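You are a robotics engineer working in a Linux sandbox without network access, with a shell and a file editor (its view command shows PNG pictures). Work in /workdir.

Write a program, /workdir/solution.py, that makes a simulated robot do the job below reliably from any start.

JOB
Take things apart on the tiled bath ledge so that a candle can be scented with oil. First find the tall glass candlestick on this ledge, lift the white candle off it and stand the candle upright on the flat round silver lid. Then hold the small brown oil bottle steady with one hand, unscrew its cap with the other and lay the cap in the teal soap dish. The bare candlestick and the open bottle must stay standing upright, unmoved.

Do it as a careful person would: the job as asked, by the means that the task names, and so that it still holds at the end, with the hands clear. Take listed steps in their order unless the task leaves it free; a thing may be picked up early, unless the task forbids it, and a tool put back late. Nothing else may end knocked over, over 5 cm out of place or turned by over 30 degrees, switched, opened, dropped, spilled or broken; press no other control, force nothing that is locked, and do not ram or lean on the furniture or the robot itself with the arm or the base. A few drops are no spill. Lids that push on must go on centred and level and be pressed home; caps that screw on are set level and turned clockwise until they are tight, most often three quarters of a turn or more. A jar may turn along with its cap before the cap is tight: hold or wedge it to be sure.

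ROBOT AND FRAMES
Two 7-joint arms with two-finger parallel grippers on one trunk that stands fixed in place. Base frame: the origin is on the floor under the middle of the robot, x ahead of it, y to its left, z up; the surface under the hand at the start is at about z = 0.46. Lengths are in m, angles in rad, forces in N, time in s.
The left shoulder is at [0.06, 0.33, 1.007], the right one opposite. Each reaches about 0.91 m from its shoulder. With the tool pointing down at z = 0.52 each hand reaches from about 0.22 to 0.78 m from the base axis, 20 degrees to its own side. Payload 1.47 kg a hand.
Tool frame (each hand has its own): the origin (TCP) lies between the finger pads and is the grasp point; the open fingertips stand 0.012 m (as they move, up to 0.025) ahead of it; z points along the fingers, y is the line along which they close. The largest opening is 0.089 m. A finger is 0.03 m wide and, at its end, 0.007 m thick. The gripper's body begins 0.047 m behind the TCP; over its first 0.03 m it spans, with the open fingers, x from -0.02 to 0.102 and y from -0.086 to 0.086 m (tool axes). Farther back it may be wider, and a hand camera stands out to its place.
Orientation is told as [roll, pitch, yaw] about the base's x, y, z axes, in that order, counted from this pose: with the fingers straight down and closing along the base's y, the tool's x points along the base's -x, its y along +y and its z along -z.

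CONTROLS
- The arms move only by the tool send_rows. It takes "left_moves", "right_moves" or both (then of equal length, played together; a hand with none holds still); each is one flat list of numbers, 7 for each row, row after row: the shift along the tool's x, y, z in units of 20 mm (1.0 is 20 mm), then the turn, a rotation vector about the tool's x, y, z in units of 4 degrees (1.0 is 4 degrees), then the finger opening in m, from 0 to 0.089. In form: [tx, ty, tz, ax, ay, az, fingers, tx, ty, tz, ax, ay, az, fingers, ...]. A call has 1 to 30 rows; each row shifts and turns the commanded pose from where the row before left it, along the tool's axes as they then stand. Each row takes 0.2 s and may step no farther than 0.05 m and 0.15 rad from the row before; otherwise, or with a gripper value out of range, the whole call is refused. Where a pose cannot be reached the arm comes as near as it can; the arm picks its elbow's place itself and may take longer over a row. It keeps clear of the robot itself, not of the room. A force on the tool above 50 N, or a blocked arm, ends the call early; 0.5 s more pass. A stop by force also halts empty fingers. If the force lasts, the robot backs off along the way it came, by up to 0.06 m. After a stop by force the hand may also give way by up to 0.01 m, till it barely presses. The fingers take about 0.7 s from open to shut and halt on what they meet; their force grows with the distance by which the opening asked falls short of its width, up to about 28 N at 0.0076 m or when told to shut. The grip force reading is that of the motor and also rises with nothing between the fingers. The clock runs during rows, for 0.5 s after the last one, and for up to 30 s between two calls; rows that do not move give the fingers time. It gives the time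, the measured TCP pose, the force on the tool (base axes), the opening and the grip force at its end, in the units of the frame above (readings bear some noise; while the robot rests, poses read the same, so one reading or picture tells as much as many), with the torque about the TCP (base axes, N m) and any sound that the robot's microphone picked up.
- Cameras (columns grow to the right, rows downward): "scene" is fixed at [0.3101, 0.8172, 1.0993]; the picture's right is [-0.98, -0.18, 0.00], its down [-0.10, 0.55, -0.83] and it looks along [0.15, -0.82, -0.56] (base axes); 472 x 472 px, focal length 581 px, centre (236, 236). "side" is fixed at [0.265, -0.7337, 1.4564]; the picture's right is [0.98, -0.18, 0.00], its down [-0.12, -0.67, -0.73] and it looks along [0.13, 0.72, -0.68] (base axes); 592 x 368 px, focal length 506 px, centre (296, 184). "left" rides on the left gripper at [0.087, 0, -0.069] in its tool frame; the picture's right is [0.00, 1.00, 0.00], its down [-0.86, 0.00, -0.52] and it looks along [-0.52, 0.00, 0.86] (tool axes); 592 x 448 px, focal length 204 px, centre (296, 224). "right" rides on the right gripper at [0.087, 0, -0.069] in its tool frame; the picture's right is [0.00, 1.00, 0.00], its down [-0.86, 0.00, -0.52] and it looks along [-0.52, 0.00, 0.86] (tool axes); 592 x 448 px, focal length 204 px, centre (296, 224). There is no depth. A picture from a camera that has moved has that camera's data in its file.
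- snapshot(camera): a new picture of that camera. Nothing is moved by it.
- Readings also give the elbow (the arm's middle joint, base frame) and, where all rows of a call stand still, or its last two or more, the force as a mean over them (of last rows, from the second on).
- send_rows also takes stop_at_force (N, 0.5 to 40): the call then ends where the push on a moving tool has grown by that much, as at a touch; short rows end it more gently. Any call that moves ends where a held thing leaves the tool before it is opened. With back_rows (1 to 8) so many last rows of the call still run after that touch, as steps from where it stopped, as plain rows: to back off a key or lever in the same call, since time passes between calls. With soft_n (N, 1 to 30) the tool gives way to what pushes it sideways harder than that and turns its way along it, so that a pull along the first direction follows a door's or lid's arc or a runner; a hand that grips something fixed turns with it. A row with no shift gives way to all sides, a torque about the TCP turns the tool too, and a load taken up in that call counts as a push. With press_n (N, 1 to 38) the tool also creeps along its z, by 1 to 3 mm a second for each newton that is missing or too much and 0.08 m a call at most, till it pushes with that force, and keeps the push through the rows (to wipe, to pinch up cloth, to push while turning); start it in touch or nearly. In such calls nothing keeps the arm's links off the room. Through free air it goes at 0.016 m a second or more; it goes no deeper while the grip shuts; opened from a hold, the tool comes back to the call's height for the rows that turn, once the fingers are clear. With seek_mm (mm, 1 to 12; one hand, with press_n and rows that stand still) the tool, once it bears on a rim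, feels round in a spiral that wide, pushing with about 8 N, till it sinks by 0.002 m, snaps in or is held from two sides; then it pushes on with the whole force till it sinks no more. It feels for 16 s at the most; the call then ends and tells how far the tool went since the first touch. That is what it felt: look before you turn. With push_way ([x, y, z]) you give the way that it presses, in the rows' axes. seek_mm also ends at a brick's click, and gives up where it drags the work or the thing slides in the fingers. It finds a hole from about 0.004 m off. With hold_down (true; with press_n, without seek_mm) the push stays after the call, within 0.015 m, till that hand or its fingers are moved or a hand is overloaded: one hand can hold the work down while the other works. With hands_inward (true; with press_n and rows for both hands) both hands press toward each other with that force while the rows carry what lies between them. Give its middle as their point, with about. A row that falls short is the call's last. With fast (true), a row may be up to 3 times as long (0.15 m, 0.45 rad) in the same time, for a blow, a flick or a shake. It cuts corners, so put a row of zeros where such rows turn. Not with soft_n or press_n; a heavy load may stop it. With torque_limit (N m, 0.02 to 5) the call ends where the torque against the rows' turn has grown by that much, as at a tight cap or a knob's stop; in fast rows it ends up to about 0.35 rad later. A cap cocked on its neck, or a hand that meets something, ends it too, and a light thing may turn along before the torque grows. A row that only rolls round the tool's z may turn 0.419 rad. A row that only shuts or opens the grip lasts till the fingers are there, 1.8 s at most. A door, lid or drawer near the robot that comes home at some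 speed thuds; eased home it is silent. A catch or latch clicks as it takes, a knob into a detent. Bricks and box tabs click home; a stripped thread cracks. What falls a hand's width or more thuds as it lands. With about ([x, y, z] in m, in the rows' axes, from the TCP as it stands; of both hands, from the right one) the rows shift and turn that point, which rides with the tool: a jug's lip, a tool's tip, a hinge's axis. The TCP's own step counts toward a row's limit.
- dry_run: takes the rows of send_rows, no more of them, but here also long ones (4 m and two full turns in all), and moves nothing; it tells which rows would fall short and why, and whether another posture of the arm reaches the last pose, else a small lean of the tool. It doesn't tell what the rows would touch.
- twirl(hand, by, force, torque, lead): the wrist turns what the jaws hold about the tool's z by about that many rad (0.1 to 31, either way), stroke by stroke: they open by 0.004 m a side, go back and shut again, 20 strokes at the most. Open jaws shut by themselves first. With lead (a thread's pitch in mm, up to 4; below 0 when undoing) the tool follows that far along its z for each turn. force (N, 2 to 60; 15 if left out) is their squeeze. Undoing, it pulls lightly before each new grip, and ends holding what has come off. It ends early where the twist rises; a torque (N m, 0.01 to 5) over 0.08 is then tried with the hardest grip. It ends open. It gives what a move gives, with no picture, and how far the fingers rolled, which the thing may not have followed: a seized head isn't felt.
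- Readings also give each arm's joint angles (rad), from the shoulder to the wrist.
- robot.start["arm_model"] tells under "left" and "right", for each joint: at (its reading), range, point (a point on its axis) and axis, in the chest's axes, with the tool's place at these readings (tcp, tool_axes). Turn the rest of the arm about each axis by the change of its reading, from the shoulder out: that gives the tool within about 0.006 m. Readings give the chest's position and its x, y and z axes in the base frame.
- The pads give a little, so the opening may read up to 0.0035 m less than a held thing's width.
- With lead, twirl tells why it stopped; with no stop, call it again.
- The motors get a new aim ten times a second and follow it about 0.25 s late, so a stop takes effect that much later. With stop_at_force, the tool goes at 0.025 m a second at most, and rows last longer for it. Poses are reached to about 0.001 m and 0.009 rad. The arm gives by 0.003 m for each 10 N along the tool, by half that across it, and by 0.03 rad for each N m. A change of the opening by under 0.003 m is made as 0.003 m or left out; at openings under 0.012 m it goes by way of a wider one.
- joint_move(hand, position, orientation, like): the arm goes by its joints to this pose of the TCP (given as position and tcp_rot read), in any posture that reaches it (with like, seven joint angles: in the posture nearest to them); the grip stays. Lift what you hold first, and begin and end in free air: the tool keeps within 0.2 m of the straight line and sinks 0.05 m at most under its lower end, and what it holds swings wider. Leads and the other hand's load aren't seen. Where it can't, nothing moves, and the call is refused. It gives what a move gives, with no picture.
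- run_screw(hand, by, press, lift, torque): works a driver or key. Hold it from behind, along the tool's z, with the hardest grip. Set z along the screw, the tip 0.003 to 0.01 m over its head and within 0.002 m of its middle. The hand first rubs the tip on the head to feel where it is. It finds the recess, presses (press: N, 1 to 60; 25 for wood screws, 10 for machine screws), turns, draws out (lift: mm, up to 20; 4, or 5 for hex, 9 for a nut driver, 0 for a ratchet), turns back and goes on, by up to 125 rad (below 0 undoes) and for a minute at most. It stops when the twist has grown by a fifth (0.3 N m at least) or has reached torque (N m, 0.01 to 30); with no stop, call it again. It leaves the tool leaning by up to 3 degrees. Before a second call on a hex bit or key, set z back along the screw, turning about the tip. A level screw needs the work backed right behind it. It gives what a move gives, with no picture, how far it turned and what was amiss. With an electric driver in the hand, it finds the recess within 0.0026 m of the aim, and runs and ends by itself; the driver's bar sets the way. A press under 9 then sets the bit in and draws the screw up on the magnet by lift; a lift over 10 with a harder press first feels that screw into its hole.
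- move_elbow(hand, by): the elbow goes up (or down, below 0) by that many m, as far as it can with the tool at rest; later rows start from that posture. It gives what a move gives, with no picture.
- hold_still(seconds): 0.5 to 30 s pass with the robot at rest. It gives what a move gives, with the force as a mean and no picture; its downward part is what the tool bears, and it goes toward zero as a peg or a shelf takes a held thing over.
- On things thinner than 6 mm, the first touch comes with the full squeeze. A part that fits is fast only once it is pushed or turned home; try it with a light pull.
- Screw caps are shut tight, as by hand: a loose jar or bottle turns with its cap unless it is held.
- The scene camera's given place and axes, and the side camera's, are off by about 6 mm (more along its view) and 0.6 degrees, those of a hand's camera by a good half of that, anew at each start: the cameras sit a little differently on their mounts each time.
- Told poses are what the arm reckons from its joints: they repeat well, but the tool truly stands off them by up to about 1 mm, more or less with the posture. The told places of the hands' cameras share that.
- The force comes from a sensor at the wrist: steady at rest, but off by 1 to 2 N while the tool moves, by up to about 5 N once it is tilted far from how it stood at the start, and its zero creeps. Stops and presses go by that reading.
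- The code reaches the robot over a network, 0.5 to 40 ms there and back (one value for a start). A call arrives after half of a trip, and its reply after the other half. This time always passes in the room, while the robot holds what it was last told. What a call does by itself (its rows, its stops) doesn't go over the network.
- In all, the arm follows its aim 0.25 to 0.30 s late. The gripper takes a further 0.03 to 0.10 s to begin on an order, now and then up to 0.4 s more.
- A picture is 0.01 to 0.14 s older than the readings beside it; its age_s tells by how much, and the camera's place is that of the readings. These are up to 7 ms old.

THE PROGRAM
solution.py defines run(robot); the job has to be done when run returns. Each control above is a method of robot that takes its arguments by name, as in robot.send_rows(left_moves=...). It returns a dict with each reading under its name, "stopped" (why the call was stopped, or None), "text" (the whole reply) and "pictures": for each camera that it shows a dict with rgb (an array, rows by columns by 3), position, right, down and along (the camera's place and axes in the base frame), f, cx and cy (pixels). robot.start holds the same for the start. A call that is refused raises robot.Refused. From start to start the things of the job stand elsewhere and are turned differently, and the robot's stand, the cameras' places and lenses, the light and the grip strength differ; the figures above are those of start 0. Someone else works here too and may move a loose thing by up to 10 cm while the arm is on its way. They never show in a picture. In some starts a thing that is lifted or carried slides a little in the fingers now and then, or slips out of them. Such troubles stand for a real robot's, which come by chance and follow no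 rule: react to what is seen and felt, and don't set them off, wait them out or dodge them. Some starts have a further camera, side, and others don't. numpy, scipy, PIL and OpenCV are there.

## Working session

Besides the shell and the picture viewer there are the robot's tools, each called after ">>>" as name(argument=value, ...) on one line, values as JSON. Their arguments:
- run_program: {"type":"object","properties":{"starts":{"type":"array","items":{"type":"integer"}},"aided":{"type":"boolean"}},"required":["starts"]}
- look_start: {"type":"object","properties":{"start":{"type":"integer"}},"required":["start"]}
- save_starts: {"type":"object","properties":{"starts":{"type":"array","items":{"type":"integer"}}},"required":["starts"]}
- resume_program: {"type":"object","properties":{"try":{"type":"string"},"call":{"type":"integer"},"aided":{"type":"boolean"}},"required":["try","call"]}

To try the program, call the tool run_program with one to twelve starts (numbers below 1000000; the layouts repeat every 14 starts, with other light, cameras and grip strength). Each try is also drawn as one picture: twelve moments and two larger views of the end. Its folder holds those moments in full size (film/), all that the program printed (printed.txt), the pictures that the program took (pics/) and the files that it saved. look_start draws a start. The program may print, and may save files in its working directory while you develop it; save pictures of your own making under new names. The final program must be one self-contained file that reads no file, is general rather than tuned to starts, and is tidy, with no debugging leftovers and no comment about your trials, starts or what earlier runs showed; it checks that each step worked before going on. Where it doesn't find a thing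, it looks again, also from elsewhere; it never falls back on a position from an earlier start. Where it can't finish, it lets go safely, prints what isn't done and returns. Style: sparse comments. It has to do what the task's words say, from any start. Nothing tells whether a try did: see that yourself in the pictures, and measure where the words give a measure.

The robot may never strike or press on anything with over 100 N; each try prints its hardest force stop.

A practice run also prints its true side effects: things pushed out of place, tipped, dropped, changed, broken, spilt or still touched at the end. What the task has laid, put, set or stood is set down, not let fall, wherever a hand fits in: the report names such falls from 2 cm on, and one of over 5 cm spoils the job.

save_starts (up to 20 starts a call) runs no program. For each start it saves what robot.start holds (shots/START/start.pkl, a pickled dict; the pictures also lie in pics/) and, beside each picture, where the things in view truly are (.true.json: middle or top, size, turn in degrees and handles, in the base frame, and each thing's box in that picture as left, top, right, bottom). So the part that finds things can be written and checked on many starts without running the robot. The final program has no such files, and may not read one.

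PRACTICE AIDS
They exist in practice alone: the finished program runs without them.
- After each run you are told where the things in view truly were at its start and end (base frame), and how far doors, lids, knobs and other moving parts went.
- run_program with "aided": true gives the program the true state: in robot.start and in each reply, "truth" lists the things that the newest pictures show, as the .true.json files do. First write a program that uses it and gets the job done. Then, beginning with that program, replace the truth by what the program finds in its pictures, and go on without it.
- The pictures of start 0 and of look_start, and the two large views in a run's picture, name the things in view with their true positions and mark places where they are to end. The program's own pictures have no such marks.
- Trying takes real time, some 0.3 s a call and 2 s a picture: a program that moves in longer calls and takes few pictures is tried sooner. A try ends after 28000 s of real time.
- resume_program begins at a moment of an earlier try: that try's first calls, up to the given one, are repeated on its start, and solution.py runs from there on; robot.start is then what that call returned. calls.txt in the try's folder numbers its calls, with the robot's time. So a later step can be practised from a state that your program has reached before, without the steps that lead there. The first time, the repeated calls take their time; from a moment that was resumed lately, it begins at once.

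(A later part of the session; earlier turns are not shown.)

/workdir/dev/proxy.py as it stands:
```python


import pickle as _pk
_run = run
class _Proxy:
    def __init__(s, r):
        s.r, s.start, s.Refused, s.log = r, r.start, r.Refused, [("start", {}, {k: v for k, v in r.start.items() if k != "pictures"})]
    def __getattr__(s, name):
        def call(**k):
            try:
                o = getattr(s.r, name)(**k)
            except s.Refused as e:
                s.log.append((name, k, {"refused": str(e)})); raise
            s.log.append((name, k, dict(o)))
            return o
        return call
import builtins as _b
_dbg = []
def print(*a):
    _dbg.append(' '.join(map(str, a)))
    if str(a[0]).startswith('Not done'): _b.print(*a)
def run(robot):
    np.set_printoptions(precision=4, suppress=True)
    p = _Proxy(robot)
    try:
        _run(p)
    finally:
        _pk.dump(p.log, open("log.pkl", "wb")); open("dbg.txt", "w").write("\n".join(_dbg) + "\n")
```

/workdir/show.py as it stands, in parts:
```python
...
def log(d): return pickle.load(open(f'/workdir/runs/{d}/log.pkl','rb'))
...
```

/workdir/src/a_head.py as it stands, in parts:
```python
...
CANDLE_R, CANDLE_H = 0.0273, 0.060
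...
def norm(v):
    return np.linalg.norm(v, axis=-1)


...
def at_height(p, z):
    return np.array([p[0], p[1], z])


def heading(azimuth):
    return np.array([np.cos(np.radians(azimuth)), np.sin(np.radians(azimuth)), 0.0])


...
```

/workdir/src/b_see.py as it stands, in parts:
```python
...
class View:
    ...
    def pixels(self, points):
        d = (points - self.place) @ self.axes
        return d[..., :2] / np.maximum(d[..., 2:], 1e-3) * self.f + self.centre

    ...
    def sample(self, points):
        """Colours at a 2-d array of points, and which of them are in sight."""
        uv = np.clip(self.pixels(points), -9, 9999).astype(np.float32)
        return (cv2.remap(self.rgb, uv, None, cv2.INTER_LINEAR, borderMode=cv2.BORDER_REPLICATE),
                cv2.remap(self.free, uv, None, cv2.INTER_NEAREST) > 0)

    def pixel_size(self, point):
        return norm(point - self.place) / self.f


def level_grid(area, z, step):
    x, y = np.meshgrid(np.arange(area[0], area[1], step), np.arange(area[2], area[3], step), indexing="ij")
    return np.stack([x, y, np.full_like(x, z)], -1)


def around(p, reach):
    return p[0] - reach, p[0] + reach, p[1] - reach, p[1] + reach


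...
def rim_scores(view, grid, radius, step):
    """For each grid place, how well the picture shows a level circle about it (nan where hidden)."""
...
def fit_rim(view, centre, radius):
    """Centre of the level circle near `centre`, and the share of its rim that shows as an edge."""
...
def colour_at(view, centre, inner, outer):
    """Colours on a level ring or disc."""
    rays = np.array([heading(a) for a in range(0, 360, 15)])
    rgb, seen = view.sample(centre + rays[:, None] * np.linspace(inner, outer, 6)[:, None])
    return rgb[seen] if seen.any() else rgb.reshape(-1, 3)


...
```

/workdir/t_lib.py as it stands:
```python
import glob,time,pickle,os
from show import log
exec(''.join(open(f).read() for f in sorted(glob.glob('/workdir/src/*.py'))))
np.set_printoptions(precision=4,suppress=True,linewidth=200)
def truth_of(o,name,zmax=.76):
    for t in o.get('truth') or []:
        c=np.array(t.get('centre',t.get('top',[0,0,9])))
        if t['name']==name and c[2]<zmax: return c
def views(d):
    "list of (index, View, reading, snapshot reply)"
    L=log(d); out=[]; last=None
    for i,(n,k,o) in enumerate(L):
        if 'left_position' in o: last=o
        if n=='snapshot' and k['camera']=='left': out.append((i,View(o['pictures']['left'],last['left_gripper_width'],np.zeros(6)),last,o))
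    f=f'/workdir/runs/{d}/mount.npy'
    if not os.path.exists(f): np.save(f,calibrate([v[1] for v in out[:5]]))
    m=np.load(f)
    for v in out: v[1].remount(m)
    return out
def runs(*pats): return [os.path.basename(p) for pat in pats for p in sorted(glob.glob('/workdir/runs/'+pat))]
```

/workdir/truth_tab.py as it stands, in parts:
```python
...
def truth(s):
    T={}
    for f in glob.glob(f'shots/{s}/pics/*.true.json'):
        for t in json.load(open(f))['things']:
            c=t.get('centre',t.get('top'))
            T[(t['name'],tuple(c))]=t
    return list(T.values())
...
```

```bash
cd /workdir; for s in 100 102 103 104 107 108 109 110; do echo "== $s"; grep -E "None|^find [a-z]+ 3" runs/012_start$s/dbg.txt | cut -c1-100 | head -4; done
cat > t1.py <<'E'
from t_lib import *
for d in runs('012*'):
    for i,v,r,o in views(d)[5:]:
        c=truth_of(o,'pillar candle')
        if c is None or r['left_gripper_width']<.07 or abs(c[2]-.666)>.002 or norm(c-r['left_position'])>.02: continue
        c=at_height(c,.695); f,share=fit_rim(v,c,CANDLE_R)
        step=.002; g=level_grid(around(c,.05),.695,step); sc=rim_scores(v,g,CANDLE_R,step)[23:28,23:28]
        ring=v.sample(c+CANDLE_R*np.array([[heading(a) for a in range(0,360,5)]]))[1].mean()
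        col=np.median(colour_at(v,c,.3*CANDLE_R,.8*CANDLE_R),0)
        print(d,np.round((f-c)[:2]*1e3,1),'share %.2f'%share,'score',np.round(np.nanmax(sc),2) if np.isfinite(sc).any() else None,'seen %.2f'%ring,col); break
E
python3 t1.py
```

```text
== 100
find dish 1 [0.572 0.254 0.468] None
find dish 3 [0.572 0.254 0.468] [0.574 0.256 0.468]
find dish 1 [0.572 0.256 0.468] None
find dish 3 [0.572 0.256 0.468] [0.574 0.256 0.468]
== 102
find candle 1 [ 0.6607 -0.154   0.695 ] None
find candle 3 [ 0.6607 -0.154   0.695 ] [ 0.6609 -0.1534  0.695 ]
find candle 1 [ 0.6608 -0.1542  0.695 ] None
find candle 3 [ 0.6608 -0.1542  0.695 ] [ 0.6608 -0.1535  0.695 ]
== 103
find candle 1 [0.6183 0.0466 0.695 ] None
find candle 3 [0.6183 0.0466 0.695 ] [0.6181 0.0467 0.695 ]
find candle 1 [0.6182 0.0465 0.695 ] None
find candle 3 [0.6182 0.0465 0.695 ] [0.6182 0.0466 0.695 ]
== 104
find dish 1 [0.726 0.374 0.468] None
find dish 3 [0.726 0.374 0.468] [0.728 0.374 0.468]
find dish 1 [0.726 0.372 0.468] None
find dish 3 [0.726 0.372 0.468] [0.728 0.374 0.468]
== 107
== 108
find candle 1 [ 0.5176 -0.0298  0.695 ] None
find candle 3 [ 0.5176 -0.0298  0.695 ] [ 0.5171 -0.0279  0.695 ]
find candle 1 [ 0.517  -0.0292  0.695 ] None
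== 109
find candle 1 [ 0.5555 -0.0587  0.695 ] None
find candle 3 [ 0.5555 -0.0587  0.695 ] [ 0.5533 -0.0571  0.695 ]
find candle 1 [ 0.5556 -0.0564  0.695 ] None
== 110
find candle 1 [ 0.7034 -0.1343  0.695 ] None
find candle 3 [ 0.7034 -0.1343  0.695 ] [ 0.7035 -0.1333  0.695 ]
find dish 1 [0.602 0.252 0.468] None
find dish 3 [0.602 0.252 0.468] [0.602 0.254 0.468]
012_start100 [ 2.6 -0.5] share 0.98 score 0.8 seen 0.72 [147.3403 135.6445 122.0728]
012_start101 [ 1.9 -0.4] share 0.76 score None seen 0.51 [161.0195 154.7812 144.124 ]
012_start102 [-0.1  0.8] share 0.74 score None seen 0.53 [173.9375 171.0312 165.0703]
012_start103 [-0.9 -1.3] share 0.74 score None seen 0.50 [195.7266 188.2695 186.625 ]
012_start104 [0.3 0.3] share 0.81 score 0.5 seen 0.60 [150.5708 144.7842 133.8911]
012_start105 [-0.8 -1.7] share 0.83 score 0.55 seen 0.54 [186.1895 176.7607 166.6997]
012_start106 [-0.9 -0.3] share 0.88 score 0.68 seen 0.67 [170.0225 163.75   161.5938]
012_start107 [1.6 1.3] share 0.79 score 0.67 seen 0.60 [227.8154 217.8984 208.0547]
012_start108 [ 2.6 -0.9] share 0.64 score None seen 0.40 [119.3364 116.2085 108.0171]
012_start109 [0. 0.] share 0.00 score None seen 0.44 [161.3438 155.0938 149.6719]
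012_start110 [ 2.  -1.7] share 0.74 score None seen 0.47 [150.4307 141.7402 128.8613]
012_start111 [0.4 1.4] share 0.95 score 0.79 seen 0.74 [161.252  152.6621 140.8086]
```

```bash
cd /workdir; cat > t1.py <<'E'
from t_lib import *
rows=[]
for d in ['012_start100','012_start101','012_start105','012_start106','012_start107','012_start110','012_start111','011_start19']:
    V=views(d); col=[]
    for (i,v,r,o),name,z in ((V[-2],'soap on dish',.48),(V[-1],'soap on dish',.48),(V[-1],'oil dropper bottle',.5),(V[-1],'candle lid',.5)):
        c=truth_of(log(d)[0][2],name); u,w=v.pixels(at_height(c,z)).astype(int); h=int(.075/v.pixel_size(c))
        im=np.pad(v.rgb,((400,400),(400,400),(0,0)))[w+400-h:w+400+h,u+400-h:u+400+h]
        col.append(cv2.resize(im,(170,170),interpolation=cv2.INTER_CUBIC))
    rows.append(np.vstack(col))
cv2.imwrite('o.png',np.clip(np.hstack(rows),0,255)[...,::-1].astype('u1'))
E
python3 t1.py
```

```text
(no output)
```

View /workdir/o.png

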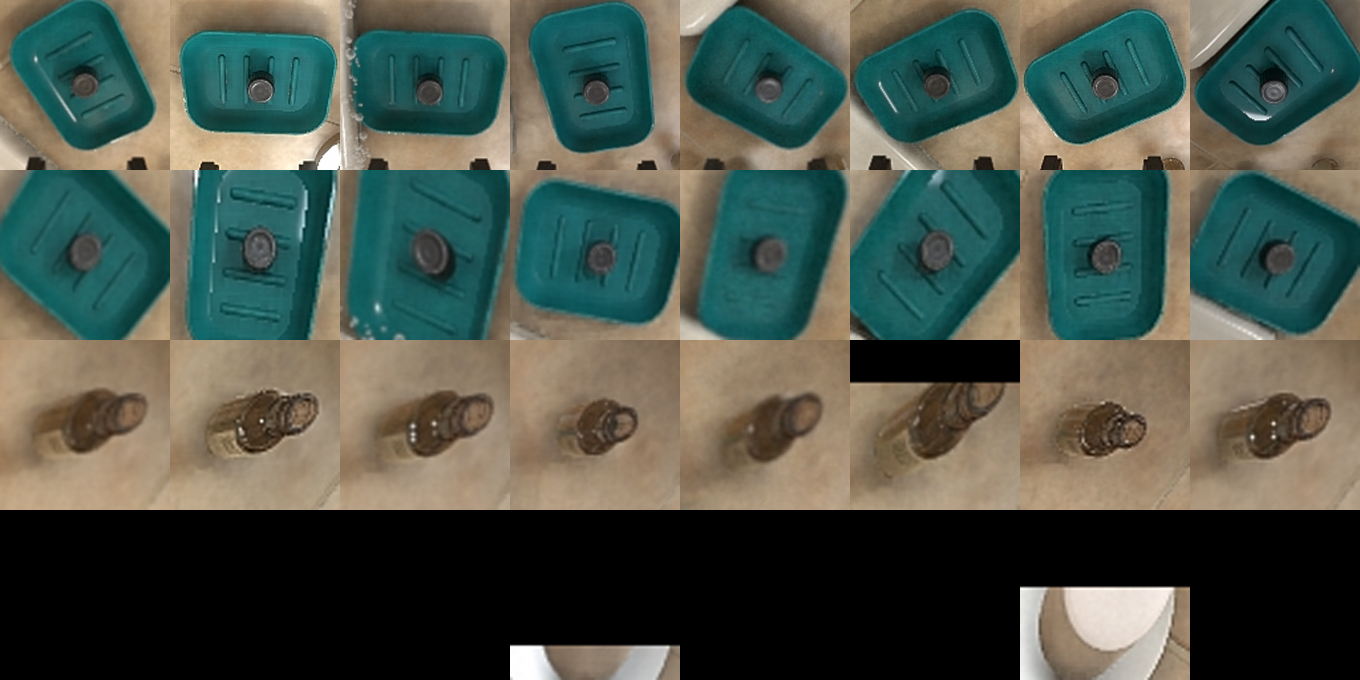

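```bash
cd /workdir; for d in runs/012*; do echo $d $(grep "^touch" $d/dbg.txt | sed 's/.*\[\(.*\)\] \[.*/\1/' | awk '{printf "%s ", $3}') strokes $(grep -c "^pull" $d/dbg.txt) $(grep "^plan the bottle" $d/dbg.txt | cut -d'(' -f2); done; cat src/c_move.py | sed -n 30,125p; python3 - <<'E'
from show import *
for d in ('012_start107',):
    print([ (truth['yaw']) for n,k,o in log(d) if n=='hold_still' for truth in o['truth'] if truth['name']=='lid' and truth['centre'][2]<.6][-20:])
E
```

```text
runs/012_start100 0.0001 -0.0013 strokes 5 25, 90, -5, 55)
runs/012_start101 0.0002 0.0007 strokes 5 20, 90, -10, 50)
runs/012_start102 strokes 0
runs/012_start103 strokes 0
runs/012_start104 0.0007 strokes 5 25, 90, -5, 55)
runs/012_start105 0.0006 -0.0003 strokes 5 25, 90, -5, 55)
runs/012_start106 0.0025 0.0011 strokes 5 25, 90, -5, 55)
runs/012_start107 0.0003 0.0009 strokes 6 35, 90, 5, 65)
runs/012_start108 strokes 0
runs/012_start109 strokes 0
runs/012_start110 0.0006 0.0005 strokes 5 25, 90, -5, 55)
runs/012_start111 0.0023 -0.0013 strokes 5 25, 90, -5, 55)
    for a, b in zip(poses, poses[1:]):
        swing = np.hypot(b.azimuth - a.azimuth, b.dip - a.dip)
        n = int(np.ceil(max(norm(b.position - a.position) / stride, swing / turn, 1)))
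        for share in np.arange(1, n + 1) / n:
            yield Pose(*(p + share * (q - p) for p, q in zip(a, b)))


class Arm:
    def __init__(self, robot, side):
        self.robot, self.side = robot, side
        self.shoulder = np.add(robot.start["chest position"], robot.start["arm_model"][side]["point"][1])
        self.opening = OPEN
        self.read(robot.start)
        self.pose = Pose(self.position, np.degrees(robot.start[side + "_tcp_rot"][2]) - 180, 90)

    def read(self, reply):
        self.position = np.array(reply[self.side + "_position"])
        self.axes = Rotation.from_euler("xyz", reply[self.side + "_tcp_rot"]).as_matrix() @ HOME
        self.width = reply[self.side + "_gripper_width"]
        self.force = np.array(reply[self.side + "_force"])
        self.stopped = reply["stopped"]

    def rows(self, poses, loaded=False):
        """Rows from where the tool is or, if a load bends the arm, from where it was told to be."""
        position, axes = (self.pose.position, self.pose.axes) if loaded else (self.position, self.axes)
        rows = []
        for p in poses:
            turn = Rotation.from_matrix(axes.T @ p.axes).as_rotvec(degrees=True)
            rows += [*axes.T @ (p.position - position) / 0.02, *turn / 4, self.opening]
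            position, axes = p.position, p.axes
        return {self.side + "_moves": [float(v) for v in rows]}

    def spare_reach(self, p):
        """How much farther the elbow could stretch with the tool at pose p."""
        wrist = p.back(0.247).position - self.shoulder
        lengthwise = wrist @ p.axes[:, 2]
        return 0.649 - np.hypot(lengthwise, norm(wrist - lengthwise * p.axes[:, 2]) - 0.076)

    def can_follow(self, *poses):
        try:
            reply = self.robot.dry_run(**self.rows(along([self.pose, *poses], 0.2, 30)))
        except self.robot.Refused:
            return False
        return "fall short" not in reply["text"]

    def miss(self, p):
        return norm(p.position - self.position) + 0.1 * norm(p.axes - self.axes).max()

    def glide(self, *poses, stride=0.04, loaded=False, **options):
        """Follows the poses until a stop, and tells whether the last one was reached."""
        route = list(along([self.pose, *poses], stride))
        for first in range(0, len(route), 30):
            part = route[first:first + 30]
            self.read(self.robot.send_rows(**self.rows(part, loaded), **options))
            if self.stopped or self.miss(part[-1]) > 0.008:
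                self.pose = min([self.pose] + part, key=self.miss)._replace(position=self.position)
                return False
            self.pose = part[-1]
        return True

    def move(self, *poses, **options):
        if not self.glide(*poses, **options):
            raise Trouble(f"the {self.side} hand did not get where it should: {self.stopped or 'out of reach'}")

    def swing(self, p, posture):
        angles = Rotation.from_matrix(p.axes @ HOME).as_euler("xyz")
        self.read(self.robot.joint_move(hand=self.side, position=p.position.tolist(),
                                        orientation=angles.tolist(), like=posture))
        if self.stopped or norm(self.position - p.position) > 0.01:
            raise Trouble(f"the {self.side} arm did not get into its working posture")
        self.pose = p

    def grip(self, opening):
        self.opening = opening
        self.read(self.robot.send_rows(**self.rows([self.pose], loaded=True)))
        return self.width

    def rest(self):
        self.read(self.robot.hold_still(seconds=0.5))
        return self.force

    def picture(self):
        self.rest()
        return self.robot.snapshot(camera=self.side)["pictures"][self.side]
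[-45.0, -45.0, -45.0, -44.0, 16.0, 16.0, 76.0, 76.0, 137.0, 137.0, -163.0, -163.0, -103.0, -103.0, -35.0, -35.0, -35.0, -5.0, -5.0, -5.0]
```

```bash
cd /workdir && cat mk.sh && cat src/a_head.py && cat src/b_see.py
```

```text
#!/bin/sh
cd /workdir; cat src/*.py > solution.py
[ "$1" = final ] || cat dev/proxy.py >> solution.py
python3 -m pyflakes solution.py 2>/dev/null; python3 -c "import ast;ast.parse(open('solution.py').read())"
"""Stand the candle on the silver lid, unscrew the oil bottle and lay its cap in the soap dish.

The left hand looks, carries and unscrews; the right hand holds the bottle.
"""
from functools import lru_cache
from itertools import combinations, product
from typing import NamedTuple

import cv2
import numpy as np
from scipy.optimize import least_squares
from scipy.signal import fftconvolve
from scipy.spatial.transform import Rotation

LEDGE = 0.46
VANITY_TOP, VANITY_SLAB, VANITY_INSET = 0.80, 0.025, 0.012
STICK_TOP, STICK_R = LEDGE + 0.175, 0.043
CANDLE_R, CANDLE_H = 0.0273, 0.060
LID_TOP, LID_R = LEDGE + 0.012, 0.05
BOTTLE_R = 0.016
CAP_TOP, CAP_R, CAP_H = LEDGE + 0.083, 0.012, 0.018
DISH_FLOOR, DISH_RIM, DISH_HALF = LEDGE + 0.008, LEDGE + 0.024, (0.0625, 0.045)
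WORK_AREA = (0.30, 0.95, -0.32, 0.58)
OPEN = 0.089
UP = np.array([0.0, 0.0, 1.0])
HOME = np.diag([-1.0, 1.0, -1.0])


class Trouble(Exception):
    """A step did not work."""


def norm(v):
    return np.linalg.norm(v, axis=-1)


def apart(a, b):
    return norm(np.asarray(a)[..., :2] - np.asarray(b)[..., :2])


def at_height(p, z):
    return np.array([p[0], p[1], z])


def heading(azimuth):
    return np.array([np.cos(np.radians(azimuth)), np.sin(np.radians(azimuth)), 0.0])


def aim(azimuth, dip):
    """Tool axes that point `dip` degrees below level, jaws level, camera on the upper side."""
    c, s = np.cos(np.radians(dip)), np.sin(np.radians(dip))
    x, z = s * heading(azimuth) + c * UP, c * heading(azimuth) - s * UP
    return np.stack([x, np.cross(z, x), z], axis=1)


def hand_boxes(width):
    """The hand's parts as boxes in tool axes: x, y and z, each from and to."""
    widths = [0, 0.034, 0.07, OPEN]
    tip = np.interp(width, widths, [0.025, 0.025, 0.019, 0.012])
    ky = np.interp(width, widths, [0.055, 0.069, 0.082, 0.087])
    kz = np.interp(width, widths, [-0.044, -0.048, -0.060, -0.070])
    y = width / 2
    finger = [(-0.016, 0.016, y, y + 0.008, tip - 0.04, tip),
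              (-0.015, 0.015, y, y + 0.017, tip - 0.055, tip - 0.008),
              (-0.008, 0.008, y + 0.01, ky, kz - 0.012, kz + 0.01),
              (-0.008, 0.008, y + 0.01, (ky + y + 0.02) / 2, kz, kz + 0.025)]
    other_finger = [(x0, x1, -y1, -y0, z0, z1) for x0, x1, y0, y1, z0, z1 in finger]
    body = [(-0.022, 0.030, -0.051, 0.051, -0.090, -0.047),
            (-0.035, 0.037, -0.047, 0.047, -0.155, -0.090),
            (-0.056, -0.033, -0.018, 0.018, -0.120, -0.083),
            (-0.035, 0.035, -0.035, 0.045, -0.290, -0.155)]
    camera = [(0.030, 0.080, -0.008, 0.008, -0.125, -0.085), (0.076, 0.108, -0.014, 0.014, -0.102, -0.068)]
    return np.reshape(finger + other_finger + body + camera, (-1, 3, 2))


def box_points(box, step=0.012):
    spans = [np.linspace(a, b, int(np.ceil((b - a) / step)) + 1) for a, b in box]
    points = np.stack(np.meshgrid(*spans), -1).reshape(-1, 3)
    return points[(points[..., None] == box).any((1, 2))]


@lru_cache
def hand_points(width):
    return np.concatenate([box_points(box) for box in hand_boxes(width)])


def box_gap(*outside):
    """Distance to a box or cylinder, from how far points lie outside each of its faces."""
    d = np.stack(np.broadcast_arrays(*outside), -1)
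    return norm(np.maximum(d, 0)) + np.minimum(d.max(-1), 0)
# ---------------------------------------------------------------- seeing

class View:
    """A hand camera's picture, with the hand and what it holds masked out."""

    def __init__(self, picture, width, mount, held=()):
        self.rgb = np.asarray(picture["rgb"], np.float32)
        self.f = picture["f"]
        self.centre = np.array([picture["cx"], picture["cy"]]) - 0.5
        self.told_place = np.array(picture["position"], float)
        self.told_axes = np.array([picture[k] for k in ("right", "down", "along")], float).T
        self.remount(mount)
        hand = np.zeros(self.rgb.shape[:2], np.uint8)
        lens_axes = np.array([[0, 1, 0], [-0.856, 0, -0.517], [-0.517, 0, 0.856]]).T
        for part in [box_points(box) for box in hand_boxes(width)[:9]] + list(held):
            d = (part - [0.087, 0, -0.069]) @ lens_axes
            d = d[d[:, 2] > 0.02]
            cv2.fillConvexPoly(hand, cv2.convexHull((d[:, :2] / d[:, 2:] * self.f + self.centre).astype(np.int32)), 1)
        self.free = 1 - cv2.dilate(hand, np.ones((17, 17), np.uint8))

    def remount(self, mount):
        self.place = self.told_place + self.told_axes @ mount[:3]
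        self.axes = self.told_axes @ Rotation.from_rotvec(mount[3:]).as_matrix()

    def pixels(self, points):
        d = (points - self.place) @ self.axes
        return d[..., :2] / np.maximum(d[..., 2:], 1e-3) * self.f + self.centre

    def on_level(self, pixels, z):
        rays = np.concatenate([(pixels - self.centre) / self.f, np.ones_like(pixels[..., :1])], -1) @ self.axes.T
        return self.place + rays * (z - self.place[2]) / rays[..., 2:]

    def sample(self, points):
        """Colours at a 2-d array of points, and which of them are in sight."""
        uv = np.clip(self.pixels(points), -9, 9999).astype(np.float32)
        return (cv2.remap(self.rgb, uv, None, cv2.INTER_LINEAR, borderMode=cv2.BORDER_REPLICATE),
                cv2.remap(self.free, uv, None, cv2.INTER_NEAREST) > 0)

    def pixel_size(self, point):
        return norm(point - self.place) / self.f


def level_grid(area, z, step):
    x, y = np.meshgrid(np.arange(area[0], area[1], step), np.arange(area[2], area[3], step), indexing="ij")
    return np.stack([x, y, np.full_like(x, z)], -1)


def around(p, reach):
    return p[0] - reach, p[0] + reach, p[1] - reach, p[1] + reach


def blur(image, sigma):
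    return cv2.GaussianBlur(image.astype(np.float32), (0, 0), sigma)


def tones(rgb):
    """Log brightness and warmth."""
    g = np.log(rgb + 12)
    return np.stack([g.mean(-1), 1.5 * (g[..., 0] - g[..., 2])], -1)


def match_tiles(a, b, half, reach):
    """Pairs of grid places where two flattened pictures show the same patch of tile."""
    (texture_a, tile_a), (texture_b, tile_b) = a, b
    edge = half + reach
    for i, j in product(*(range(edge, n - edge - 1, 12) for n in texture_a.shape)):
        if not (tile_a[i, j] and tile_b[i, j]):
            continue
        c = cv2.matchTemplate(texture_b[i - edge:i + edge + 1, j - edge:j + edge + 1],
                              texture_a[i - half:i + half + 1, j - half:j + half + 1], cv2.TM_CCOEFF_NORMED)
        p, q = np.unravel_index(c.argmax(), c.shape)
        if c[p, q] < 0.55 or min(p, q) == 0 or max(p, q) == 2 * reach:
            continue
        c = c[p - 1:p + 2, q - 1:q + 2]
        slope = np.array([c[2, 1] - c[0, 1], c[1, 2] - c[1, 0]]) / 2
        twist = (c[2, 2] + c[0, 0] - c[2, 0] - c[0, 2]) / 4
        bend = -np.array([[c[2, 1] + c[0, 1] - 2 * c[1, 1], twist], [twist, c[1, 2] + c[1, 0] - 2 * c[1, 1]]])
        if np.linalg.eigvalsh(bend)[0] > 0.015:
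            yield (i, j), np.array([i + p - reach, j + q - reach]) + np.linalg.solve(bend, slope)


def calibrate(views):
    """How the camera sits on its mount: the shift and turn that make the tiles agree between views."""
    step, half = 0.002, 12
    grid = level_grid(WORK_AREA, LEDGE, step)
    flat = []
    for view in views:
        rgb, seen = view.sample(grid)
        grey = tones(rgb)[..., 0]
        tile = seen & (rgb[..., 0] > rgb[..., 1]) & (rgb[..., 2] < 0.84 * rgb[..., 0])
        flat.append((blur(grey, 1.2) - blur(grey, 5), cv2.blur(tile.astype(np.float32), (2 * half + 7,) * 2) > 0.97))
    pairs = []
    for i, j in combinations(range(len(views)), 2):
        found = np.array(list(match_tiles(flat[i], flat[j], half, 13)))
        if len(found):
            points = grid[0, 0] + np.pad(found * step, ((0, 0), (0, 0), (0, 1)))
            pairs.append((views[i], views[i].pixels(points[:, 0]), views[j], views[j].pixels(points[:, 1])))
    mount, spread = np.zeros(6), np.array([0.004] * 3 + [0.007] * 3)

    def misfit(m, scale):
        for view in views:
            view.remount(m)
        gaps = np.concatenate([a.on_level(ua, LEDGE) - b.on_level(ub, LEDGE) for a, ua, b, ub in pairs])
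        gaps = gaps[:, :2].ravel() / scale
        return np.concatenate([np.sign(gaps) * np.sqrt(np.log1p(gaps ** 2)), 2 * m / spread])

    if sum(len(p[1]) for p in pairs) >= 40:
        for scale in (0.004, 0.0012):
            mount = least_squares(misfit, mount, x_scale=spread, args=(scale,)).x
    for view in views:
        view.remount(mount)
    return mount


def rim_scores(view, grid, radius, step):
    """For each grid place, how well the picture shows a level circle about it (nan where hidden)."""
    rgb, seen = view.sample(grid)
    sigma = max(1.0, 0.6 * view.pixel_size(grid.mean((0, 1))) / step)
    gx, gy = np.gradient(blur(tones(rgb), sigma), axis=(0, 1))
    edge = ((gx + 1j * gy) ** 2).sum(-1)
    edge = seen * edge / (np.abs(edge) + (0.035 / sigma) ** 2)
    n = int(radius / step) + 4
    offset = np.add.outer(np.arange(-n, n + 1), 1j * np.arange(-n, n + 1))
    ring = np.exp(-0.5 * (np.abs(offset) - radius / step) ** 2)
    ring /= ring.sum()
    share = fftconvolve(seen.astype(float), ring, "same")
    score = fftconvolve(edge, ring * np.exp(-2j * np.angle(offset)), "same").real
    return np.where(share > 0.7, score / np.maximum(share, 0.7), np.nan)


def fit_rim(view, centre, radius):
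    """Centre of the level circle near `centre`, and the share of its rim that shows as an edge."""
    angles = np.linspace(0, 360, 60, endpoint=False)
    rays = np.array([heading(a) for a in angles])
    pixel = view.pixel_size(centre)
    band = max(0.0025, 1.8 * pixel)
    radii = radius + np.linspace(-1.5, 1.5, 37) * band
    share = 0.0
    for _ in range(3):
        rgb, seen = view.sample(centre + rays[:, None] * radii[:, None])
        profile = cv2.GaussianBlur(tones(rgb), (0, 0), sigmaX=max(1.0, 8 * pixel / band), sigmaY=0.5)
        slope = norm(np.gradient(profile, radii, axis=1))[:, 5:-5] * pixel
        best = slope.argmax(1)
        sharp = seen[:, 18] & (best > 0) & (best < slope.shape[1] - 1) & (slope.max(1) > 0.02)
        if sharp.sum() < 18:
            return centre, 0.0
        points = (centre + rays * radii[5 + best][:, None])[sharp]
        slack = max(0.0004, 0.4 * pixel)
        fit = least_squares(lambda c: np.append(apart(points, c) - c[2], c[2] - radius),
                            [centre[0], centre[1], radius], loss="cauchy", f_scale=slack).x
        centre = at_height(fit, centre[2])
        share = (np.abs(apart(points, fit) - fit[2]) < 2.5 * slack).sum() / max(seen[:, 18].sum(), 42)
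        share *= abs(fit[2] - radius) < max(0.002, 0.07 * radius, pixel)
    return centre, share


def colour_at(view, centre, inner, outer):
    """Colours on a level ring or disc."""
    rays = np.array([heading(a) for a in range(0, 360, 15)])
    rgb, seen = view.sample(centre + rays[:, None] * np.linspace(inner, outer, 6)[:, None])
    return rgb[seen] if seen.any() else rgb.reshape(-1, 3)


def is_plain(view, centre, radius, darkest):
    """Whether a disc is of one smooth, nearly colourless tone."""
    rgb = colour_at(view, centre, 0.3 * radius, 0.8 * radius)
    middle = np.median(rgb, 0)
    return middle.max() > darkest and np.ptp(middle) < 0.33 * middle.max() and middle[0] > 0.8 * middle[1]


def looks_like_candle(view, centre):
    return is_plain(view, centre, CANDLE_R, 100)


def looks_like_lid(view, centre):
    return is_plain(view, centre, LID_R, 50)


def looks_like_cap(view, centre):
    body = colour_at(view, centre - UP * CAP_H / 2, 0.3 * CAP_R, CAP_R).sum(1)
    ground = colour_at(view, centre - UP * CAP_H / 2, 2.0 * CAP_R, 3.5 * CAP_R).sum(1)
    return np.percentile(body, 25) < 0.62 * np.percentile(ground, 75)


def find_disc(views, z, radius, looks_right, near=None, within=np.inf):
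    """Middle of a round top face at height z that the views agree on, or None."""
    step, need = min(0.002, radius / 10), min(len(views), 2)
    grid = level_grid(WORK_AREA if near is None else around(near, within + radius + 0.01), z, step)
    scores = np.array([rim_scores(view, grid, radius, step) for view in views])
    count = np.isfinite(scores).sum(0)
    score = np.where(count >= need, np.nansum(scores, 0) / (count + 0.3), 0)
    if near is not None:
        score[apart(grid, near) > within] = 0
    for _ in range(6):
        i, j = np.unravel_index(score.argmax(), score.shape)
        if score[i, j] < 0.25:
            break
        score[apart(grid, grid[i, j]) < 0.6 * radius] = 0
        able = [view for view, s in zip(views, scores[:, i, j]) if s > 0.25]
        fits = [(view,) + fit_rim(view, grid[i, j], radius) for view in able]
        fits = [(c, (share / view.pixel_size(c)) ** 2) for view, c, share in fits
                if share > 0.5 and looks_right(view, c)]
        if len(fits) >= max(need, 0.5 * count[i, j]):
            return np.average([c for c, _ in fits], axis=0, weights=[w for _, w in fits])
    return None


def teal(rgb):
    return (rgb[..., 0] < 0.62 * rgb[..., 1]) & (rgb[..., 2] > 0.75 * rgb[..., 1]) & (rgb[..., 1] > 30)


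def outside_dish(offsets, azimuth):
    """How far places lie outside the dish's rounded outline."""
    lengthwise, crosswise = np.abs(offsets @ heading(azimuth)), np.abs(offsets @ heading(azimuth + 90))
    return box_gap(lengthwise - DISH_HALF[0] + 0.02, crosswise - DISH_HALF[1] + 0.02) - 0.02


def find_dish(views, near=None, within=np.inf):
    """Middle of the teal dish's floor and the azimuth of its long side, or None."""
    step = 0.002
    grid = level_grid(WORK_AREA if near is None else around(near, within + 0.08), DISH_RIM - 0.005, step)
    samples = [view.sample(grid) for view in views]
    votes = sum(seen * (2.0 * teal(rgb) - 1) for rgb, seen in samples) / np.maximum(sum(s for _, s in samples), 1)
    offsets = level_grid((-0.08, 0.081, -0.08, 0.081), 0, step)
    found = []
    for azimuth in range(0, 180, 6):
        shape = outside_dish(offsets, azimuth) < 0
        score = blur(fftconvolve(votes, shape / shape.sum(), "same"), 1.5)
        found.append((score.max(), azimuth, grid[np.unravel_index(score.argmax(), score.shape)]))
    score, azimuth, centre = max(found, key=lambda f: f[0])
    if score < 0.4 or near is not None and apart(centre, near) > within:
        return None
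    return at_height(centre, DISH_FLOOR), azimuth


def find_vanity(views):
    """Corner of the bright vanity top beside the ledge and the directions of its two edges, or None."""
    step, length = 0.002, 70
    middle = np.array([0.58, -0.14, VANITY_TOP])
    square = level_grid(around((0, 0), 0.34), 0, step)

    def best_corner(azimuth):
        axes = np.array([heading(azimuth), heading(azimuth + 90), UP])
        grid = middle + square @ axes
        rises = []
        for view in views:
            rgb, seen = view.sample(grid)
            grey = blur(np.log(rgb.min(-1) + 12), 1.3)
            rises.append(np.where(seen, np.gradient(grey), np.nan))
        rises = np.array(rises)
        agreed = np.where(np.isfinite(rises).sum(0) >= 2, np.nan_to_num(rises, nan=9).min(0), 0)
        agreed = np.maximum(agreed, 0) / (np.abs(agreed) + 0.03)
        one = fftconvolve(agreed[0], np.ones((1, length)) / length)[:, length - 1:]
        other = fftconvolve(agreed[1], np.ones((length, 1)) / length)[length - 1:]
        score = np.sqrt(np.maximum(one * other, 0))
        i, j = np.unravel_index(score.argmax(), score.shape)
        return score[i, j], azimuth, grid[i, j], axes[:2]

    rough = max((best_corner(a) for a in range(-180, -88, 3)), key=lambda c: c[0])
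    score, _, corner, edges = max((best_corner(rough[1] + a) for a in np.arange(-2, 2.1, 0.5)), key=lambda c: c[0])
    return (corner, edges) if score > 0.25 else None
```

```bash
cd /workdir && cat src/c_move.py && cat dev/proxy.py && cat show.py t_lib.py
```

```text
# ---------------------------------------------------------------- moving

class Pose(NamedTuple):
    position: np.ndarray
    azimuth: float
    dip: float

    @property
    def axes(self):
        return aim(self.azimuth, self.dip)

    def moved(self, by):
        return self._replace(position=self.position + by)

    def back(self, distance):
        return self.moved(-distance * self.axes[:, 2])

    def lifted(self, z):
        return self._replace(position=at_height(self.position, max(z, self.position[2])))


def pose(x, y, z, azimuth, dip):
    return Pose(np.array([x, y, z]), azimuth, dip)


def along(poses, stride, turn=6.5):
    """Evenly spaced poses on the straight lines from the first of `poses` through the others."""
    for a, b in zip(poses, poses[1:]):
        swing = np.hypot(b.azimuth - a.azimuth, b.dip - a.dip)
        n = int(np.ceil(max(norm(b.position - a.position) / stride, swing / turn, 1)))
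        for share in np.arange(1, n + 1) / n:
            yield Pose(*(p + share * (q - p) for p, q in zip(a, b)))


class Arm:
    def __init__(self, robot, side):
        self.robot, self.side = robot, side
        self.shoulder = np.add(robot.start["chest position"], robot.start["arm_model"][side]["point"][1])
        self.opening = OPEN
        self.read(robot.start)
        self.pose = Pose(self.position, np.degrees(robot.start[side + "_tcp_rot"][2]) - 180, 90)

    def read(self, reply):
        self.position = np.array(reply[self.side + "_position"])
        self.axes = Rotation.from_euler("xyz", reply[self.side + "_tcp_rot"]).as_matrix() @ HOME
        self.width = reply[self.side + "_gripper_width"]
        self.force = np.array(reply[self.side + "_force"])
        self.stopped = reply["stopped"]

    def rows(self, poses, loaded=False):
        """Rows from where the tool is or, if a load bends the arm, from where it was told to be."""
        position, axes = (self.pose.position, self.pose.axes) if loaded else (self.position, self.axes)
        rows = []
        for p in poses:
            turn = Rotation.from_matrix(axes.T @ p.axes).as_rotvec(degrees=True)
            rows += [*axes.T @ (p.position - position) / 0.02, *turn / 4, self.opening]
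            position, axes = p.position, p.axes
        return {self.side + "_moves": [float(v) for v in rows]}

    def spare_reach(self, p):
        """How much farther the elbow could stretch with the tool at pose p."""
        wrist = p.back(0.247).position - self.shoulder
        lengthwise = wrist @ p.axes[:, 2]
        return 0.649 - np.hypot(lengthwise, norm(wrist - lengthwise * p.axes[:, 2]) - 0.076)

    def can_follow(self, *poses):
        try:
            reply = self.robot.dry_run(**self.rows(along([self.pose, *poses], 0.2, 30)))
        except self.robot.Refused:
            return False
        return "fall short" not in reply["text"]

    def miss(self, p):
        return norm(p.position - self.position) + 0.1 * norm(p.axes - self.axes).max()

    def glide(self, *poses, stride=0.04, loaded=False, **options):
        """Follows the poses until a stop, and tells whether the last one was reached."""
        route = list(along([self.pose, *poses], stride))
        for first in range(0, len(route), 30):
            part = route[first:first + 30]
            self.read(self.robot.send_rows(**self.rows(part, loaded), **options))
            if self.stopped or self.miss(part[-1]) > 0.008:
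                self.pose = min([self.pose] + part, key=self.miss)._replace(position=self.position)
                return False
            self.pose = part[-1]
        return True

    def move(self, *poses, **options):
        if not self.glide(*poses, **options):
            raise Trouble(f"the {self.side} hand did not get where it should: {self.stopped or 'out of reach'}")

    def swing(self, p, posture):
        angles = Rotation.from_matrix(p.axes @ HOME).as_euler("xyz")
        self.read(self.robot.joint_move(hand=self.side, position=p.position.tolist(),
                                        orientation=angles.tolist(), like=posture))
        if self.stopped or norm(self.position - p.position) > 0.01:
            raise Trouble(f"the {self.side} arm did not get into its working posture")
        self.pose = p

    def grip(self, opening):
        self.opening = opening
        self.read(self.robot.send_rows(**self.rows([self.pose], loaded=True)))
        return self.width

    def rest(self):
        self.read(self.robot.hold_still(seconds=0.5))
        return self.force

    def picture(self):
        self.rest()
        return self.robot.snapshot(camera=self.side)["pictures"][self.side]


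import pickle as _pk
_run = run
class _Proxy:
    def __init__(s, r):
        s.r, s.start, s.Refused, s.log = r, r.start, r.Refused, [("start", {}, {k: v for k, v in r.start.items() if k != "pictures"})]
    def __getattr__(s, name):
        def call(**k):
            try:
                o = getattr(s.r, name)(**k)
            except s.Refused as e:
                s.log.append((name, k, {"refused": str(e)})); raise
            s.log.append((name, k, dict(o)))
            return o
        return call
import builtins as _b
_dbg = []
def print(*a):
    _dbg.append(' '.join(map(str, a)))
    if str(a[0]).startswith('Not done'): _b.print(*a)
def run(robot):
    np.set_printoptions(precision=4, suppress=True)
    p = _Proxy(robot)
    try:
        _run(p)
    finally:
        _pk.dump(p.log, open("log.pkl", "wb")); open("dbg.txt", "w").write("\n".join(_dbg) + "\n")
import sys,pickle,numpy as np,cv2
def log(d): return pickle.load(open(f'/workdir/runs/{d}/log.pkl','rb'))
def table(d,a=0,b=999,side=None):
    for i,(n,k,o) in enumerate(log(d)):
        if not a<=i<=b or n=='dry_run': continue
        if 'refused' in o: print(i,n,o); continue
        if n=='snapshot': print(i,'snap',k['camera']); continue
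        h=side or ('right' if 'right_moves' in k or k.get('hand')=='right' else 'left')
        print(i,n[:4],h[0],o['clock'],o[h+'_position'],'w',o[h+'_gripper_width'],o[h+'_finger_force'],'F',o[h+'_force'],'q',np.round(o[h+'_joint angles'],1).tolist(),(o['stopped'] or '')[:50])
def moves(d):
    last={}
    for i,(n,k,o) in enumerate(log(d)):
        for t in o.get('truth') or []:
            c=np.array(t.get('centre',t.get('top',[0,0,9])))
            if c[2]>.76 or 'rose' in t['name'] or 'leaf' in t['name'] or 'drawer' in t['name']: continue
            if t['name'] in last and np.linalg.norm(c-last[t['name']])>.004: print(i,n,o.get('clock'),t['name'],last[t['name']],'->',c,'tcp',o.get('left_position'))
            if t['name'] not in last or np.linalg.norm(c-last[t['name']])>.004: last[t['name']]=c
def sheet(d,idx=None,cols=4,scale=.6,out='o.png',crop=None):
    ims=[]
    for i,(n,k,o) in enumerate(log(d)):
        if n=='snapshot' and (idx is None or i in idx):
            im=np.array(o['pictures'][k['camera']]['rgb'],np.uint8)
            if crop: im=im[crop[0]:crop[1],crop[2]:crop[3]]
            im=cv2.resize(im,None,fx=scale,fy=scale,interpolation=cv2.INTER_AREA if scale<1 else cv2.INTER_CUBIC); cv2.putText(im,str(i),(4,18),0,.6,(255,255,0),2); ims.append(im)
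    while len(ims)%cols: ims.append(ims[0]*0)
    cv2.imwrite(out,np.vstack([np.hstack(ims[i:i+cols]) for i in range(0,len(ims),cols)])[...,::-1])
if __name__=='__main__': exec(sys.argv[1])
import glob,time,pickle,os
from show import log
exec(''.join(open(f).read() for f in sorted(glob.glob('/workdir/src/*.py'))))
np.set_printoptions(precision=4,suppress=True,linewidth=200)
def truth_of(o,name,zmax=.76):
    for t in o.get('truth') or []:
        c=np.array(t.get('centre',t.get('top',[0,0,9])))
        if t['name']==name and c[2]<zmax: return c
def views(d):
    "list of (index, View, reading, snapshot reply)"
    L=log(d); out=[]; last=None
    for i,(n,k,o) in enumerate(L):
        if 'left_position' in o: last=o
        if n=='snapshot' and k['camera']=='left': out.append((i,View(o['pictures']['left'],last['left_gripper_width'],np.zeros(6)),last,o))
    f=f'/workdir/runs/{d}/mount.npy'
    if not os.path.exists(f): np.save(f,calibrate([v[1] for v in out[:5]]))
    m=np.load(f)
    for v in out: v[1].remount(m)
    return out
def runs(*pats): return [os.path.basename(p) for pat in pats for p in sorted(glob.glob('/workdir/runs/'+pat))]
```

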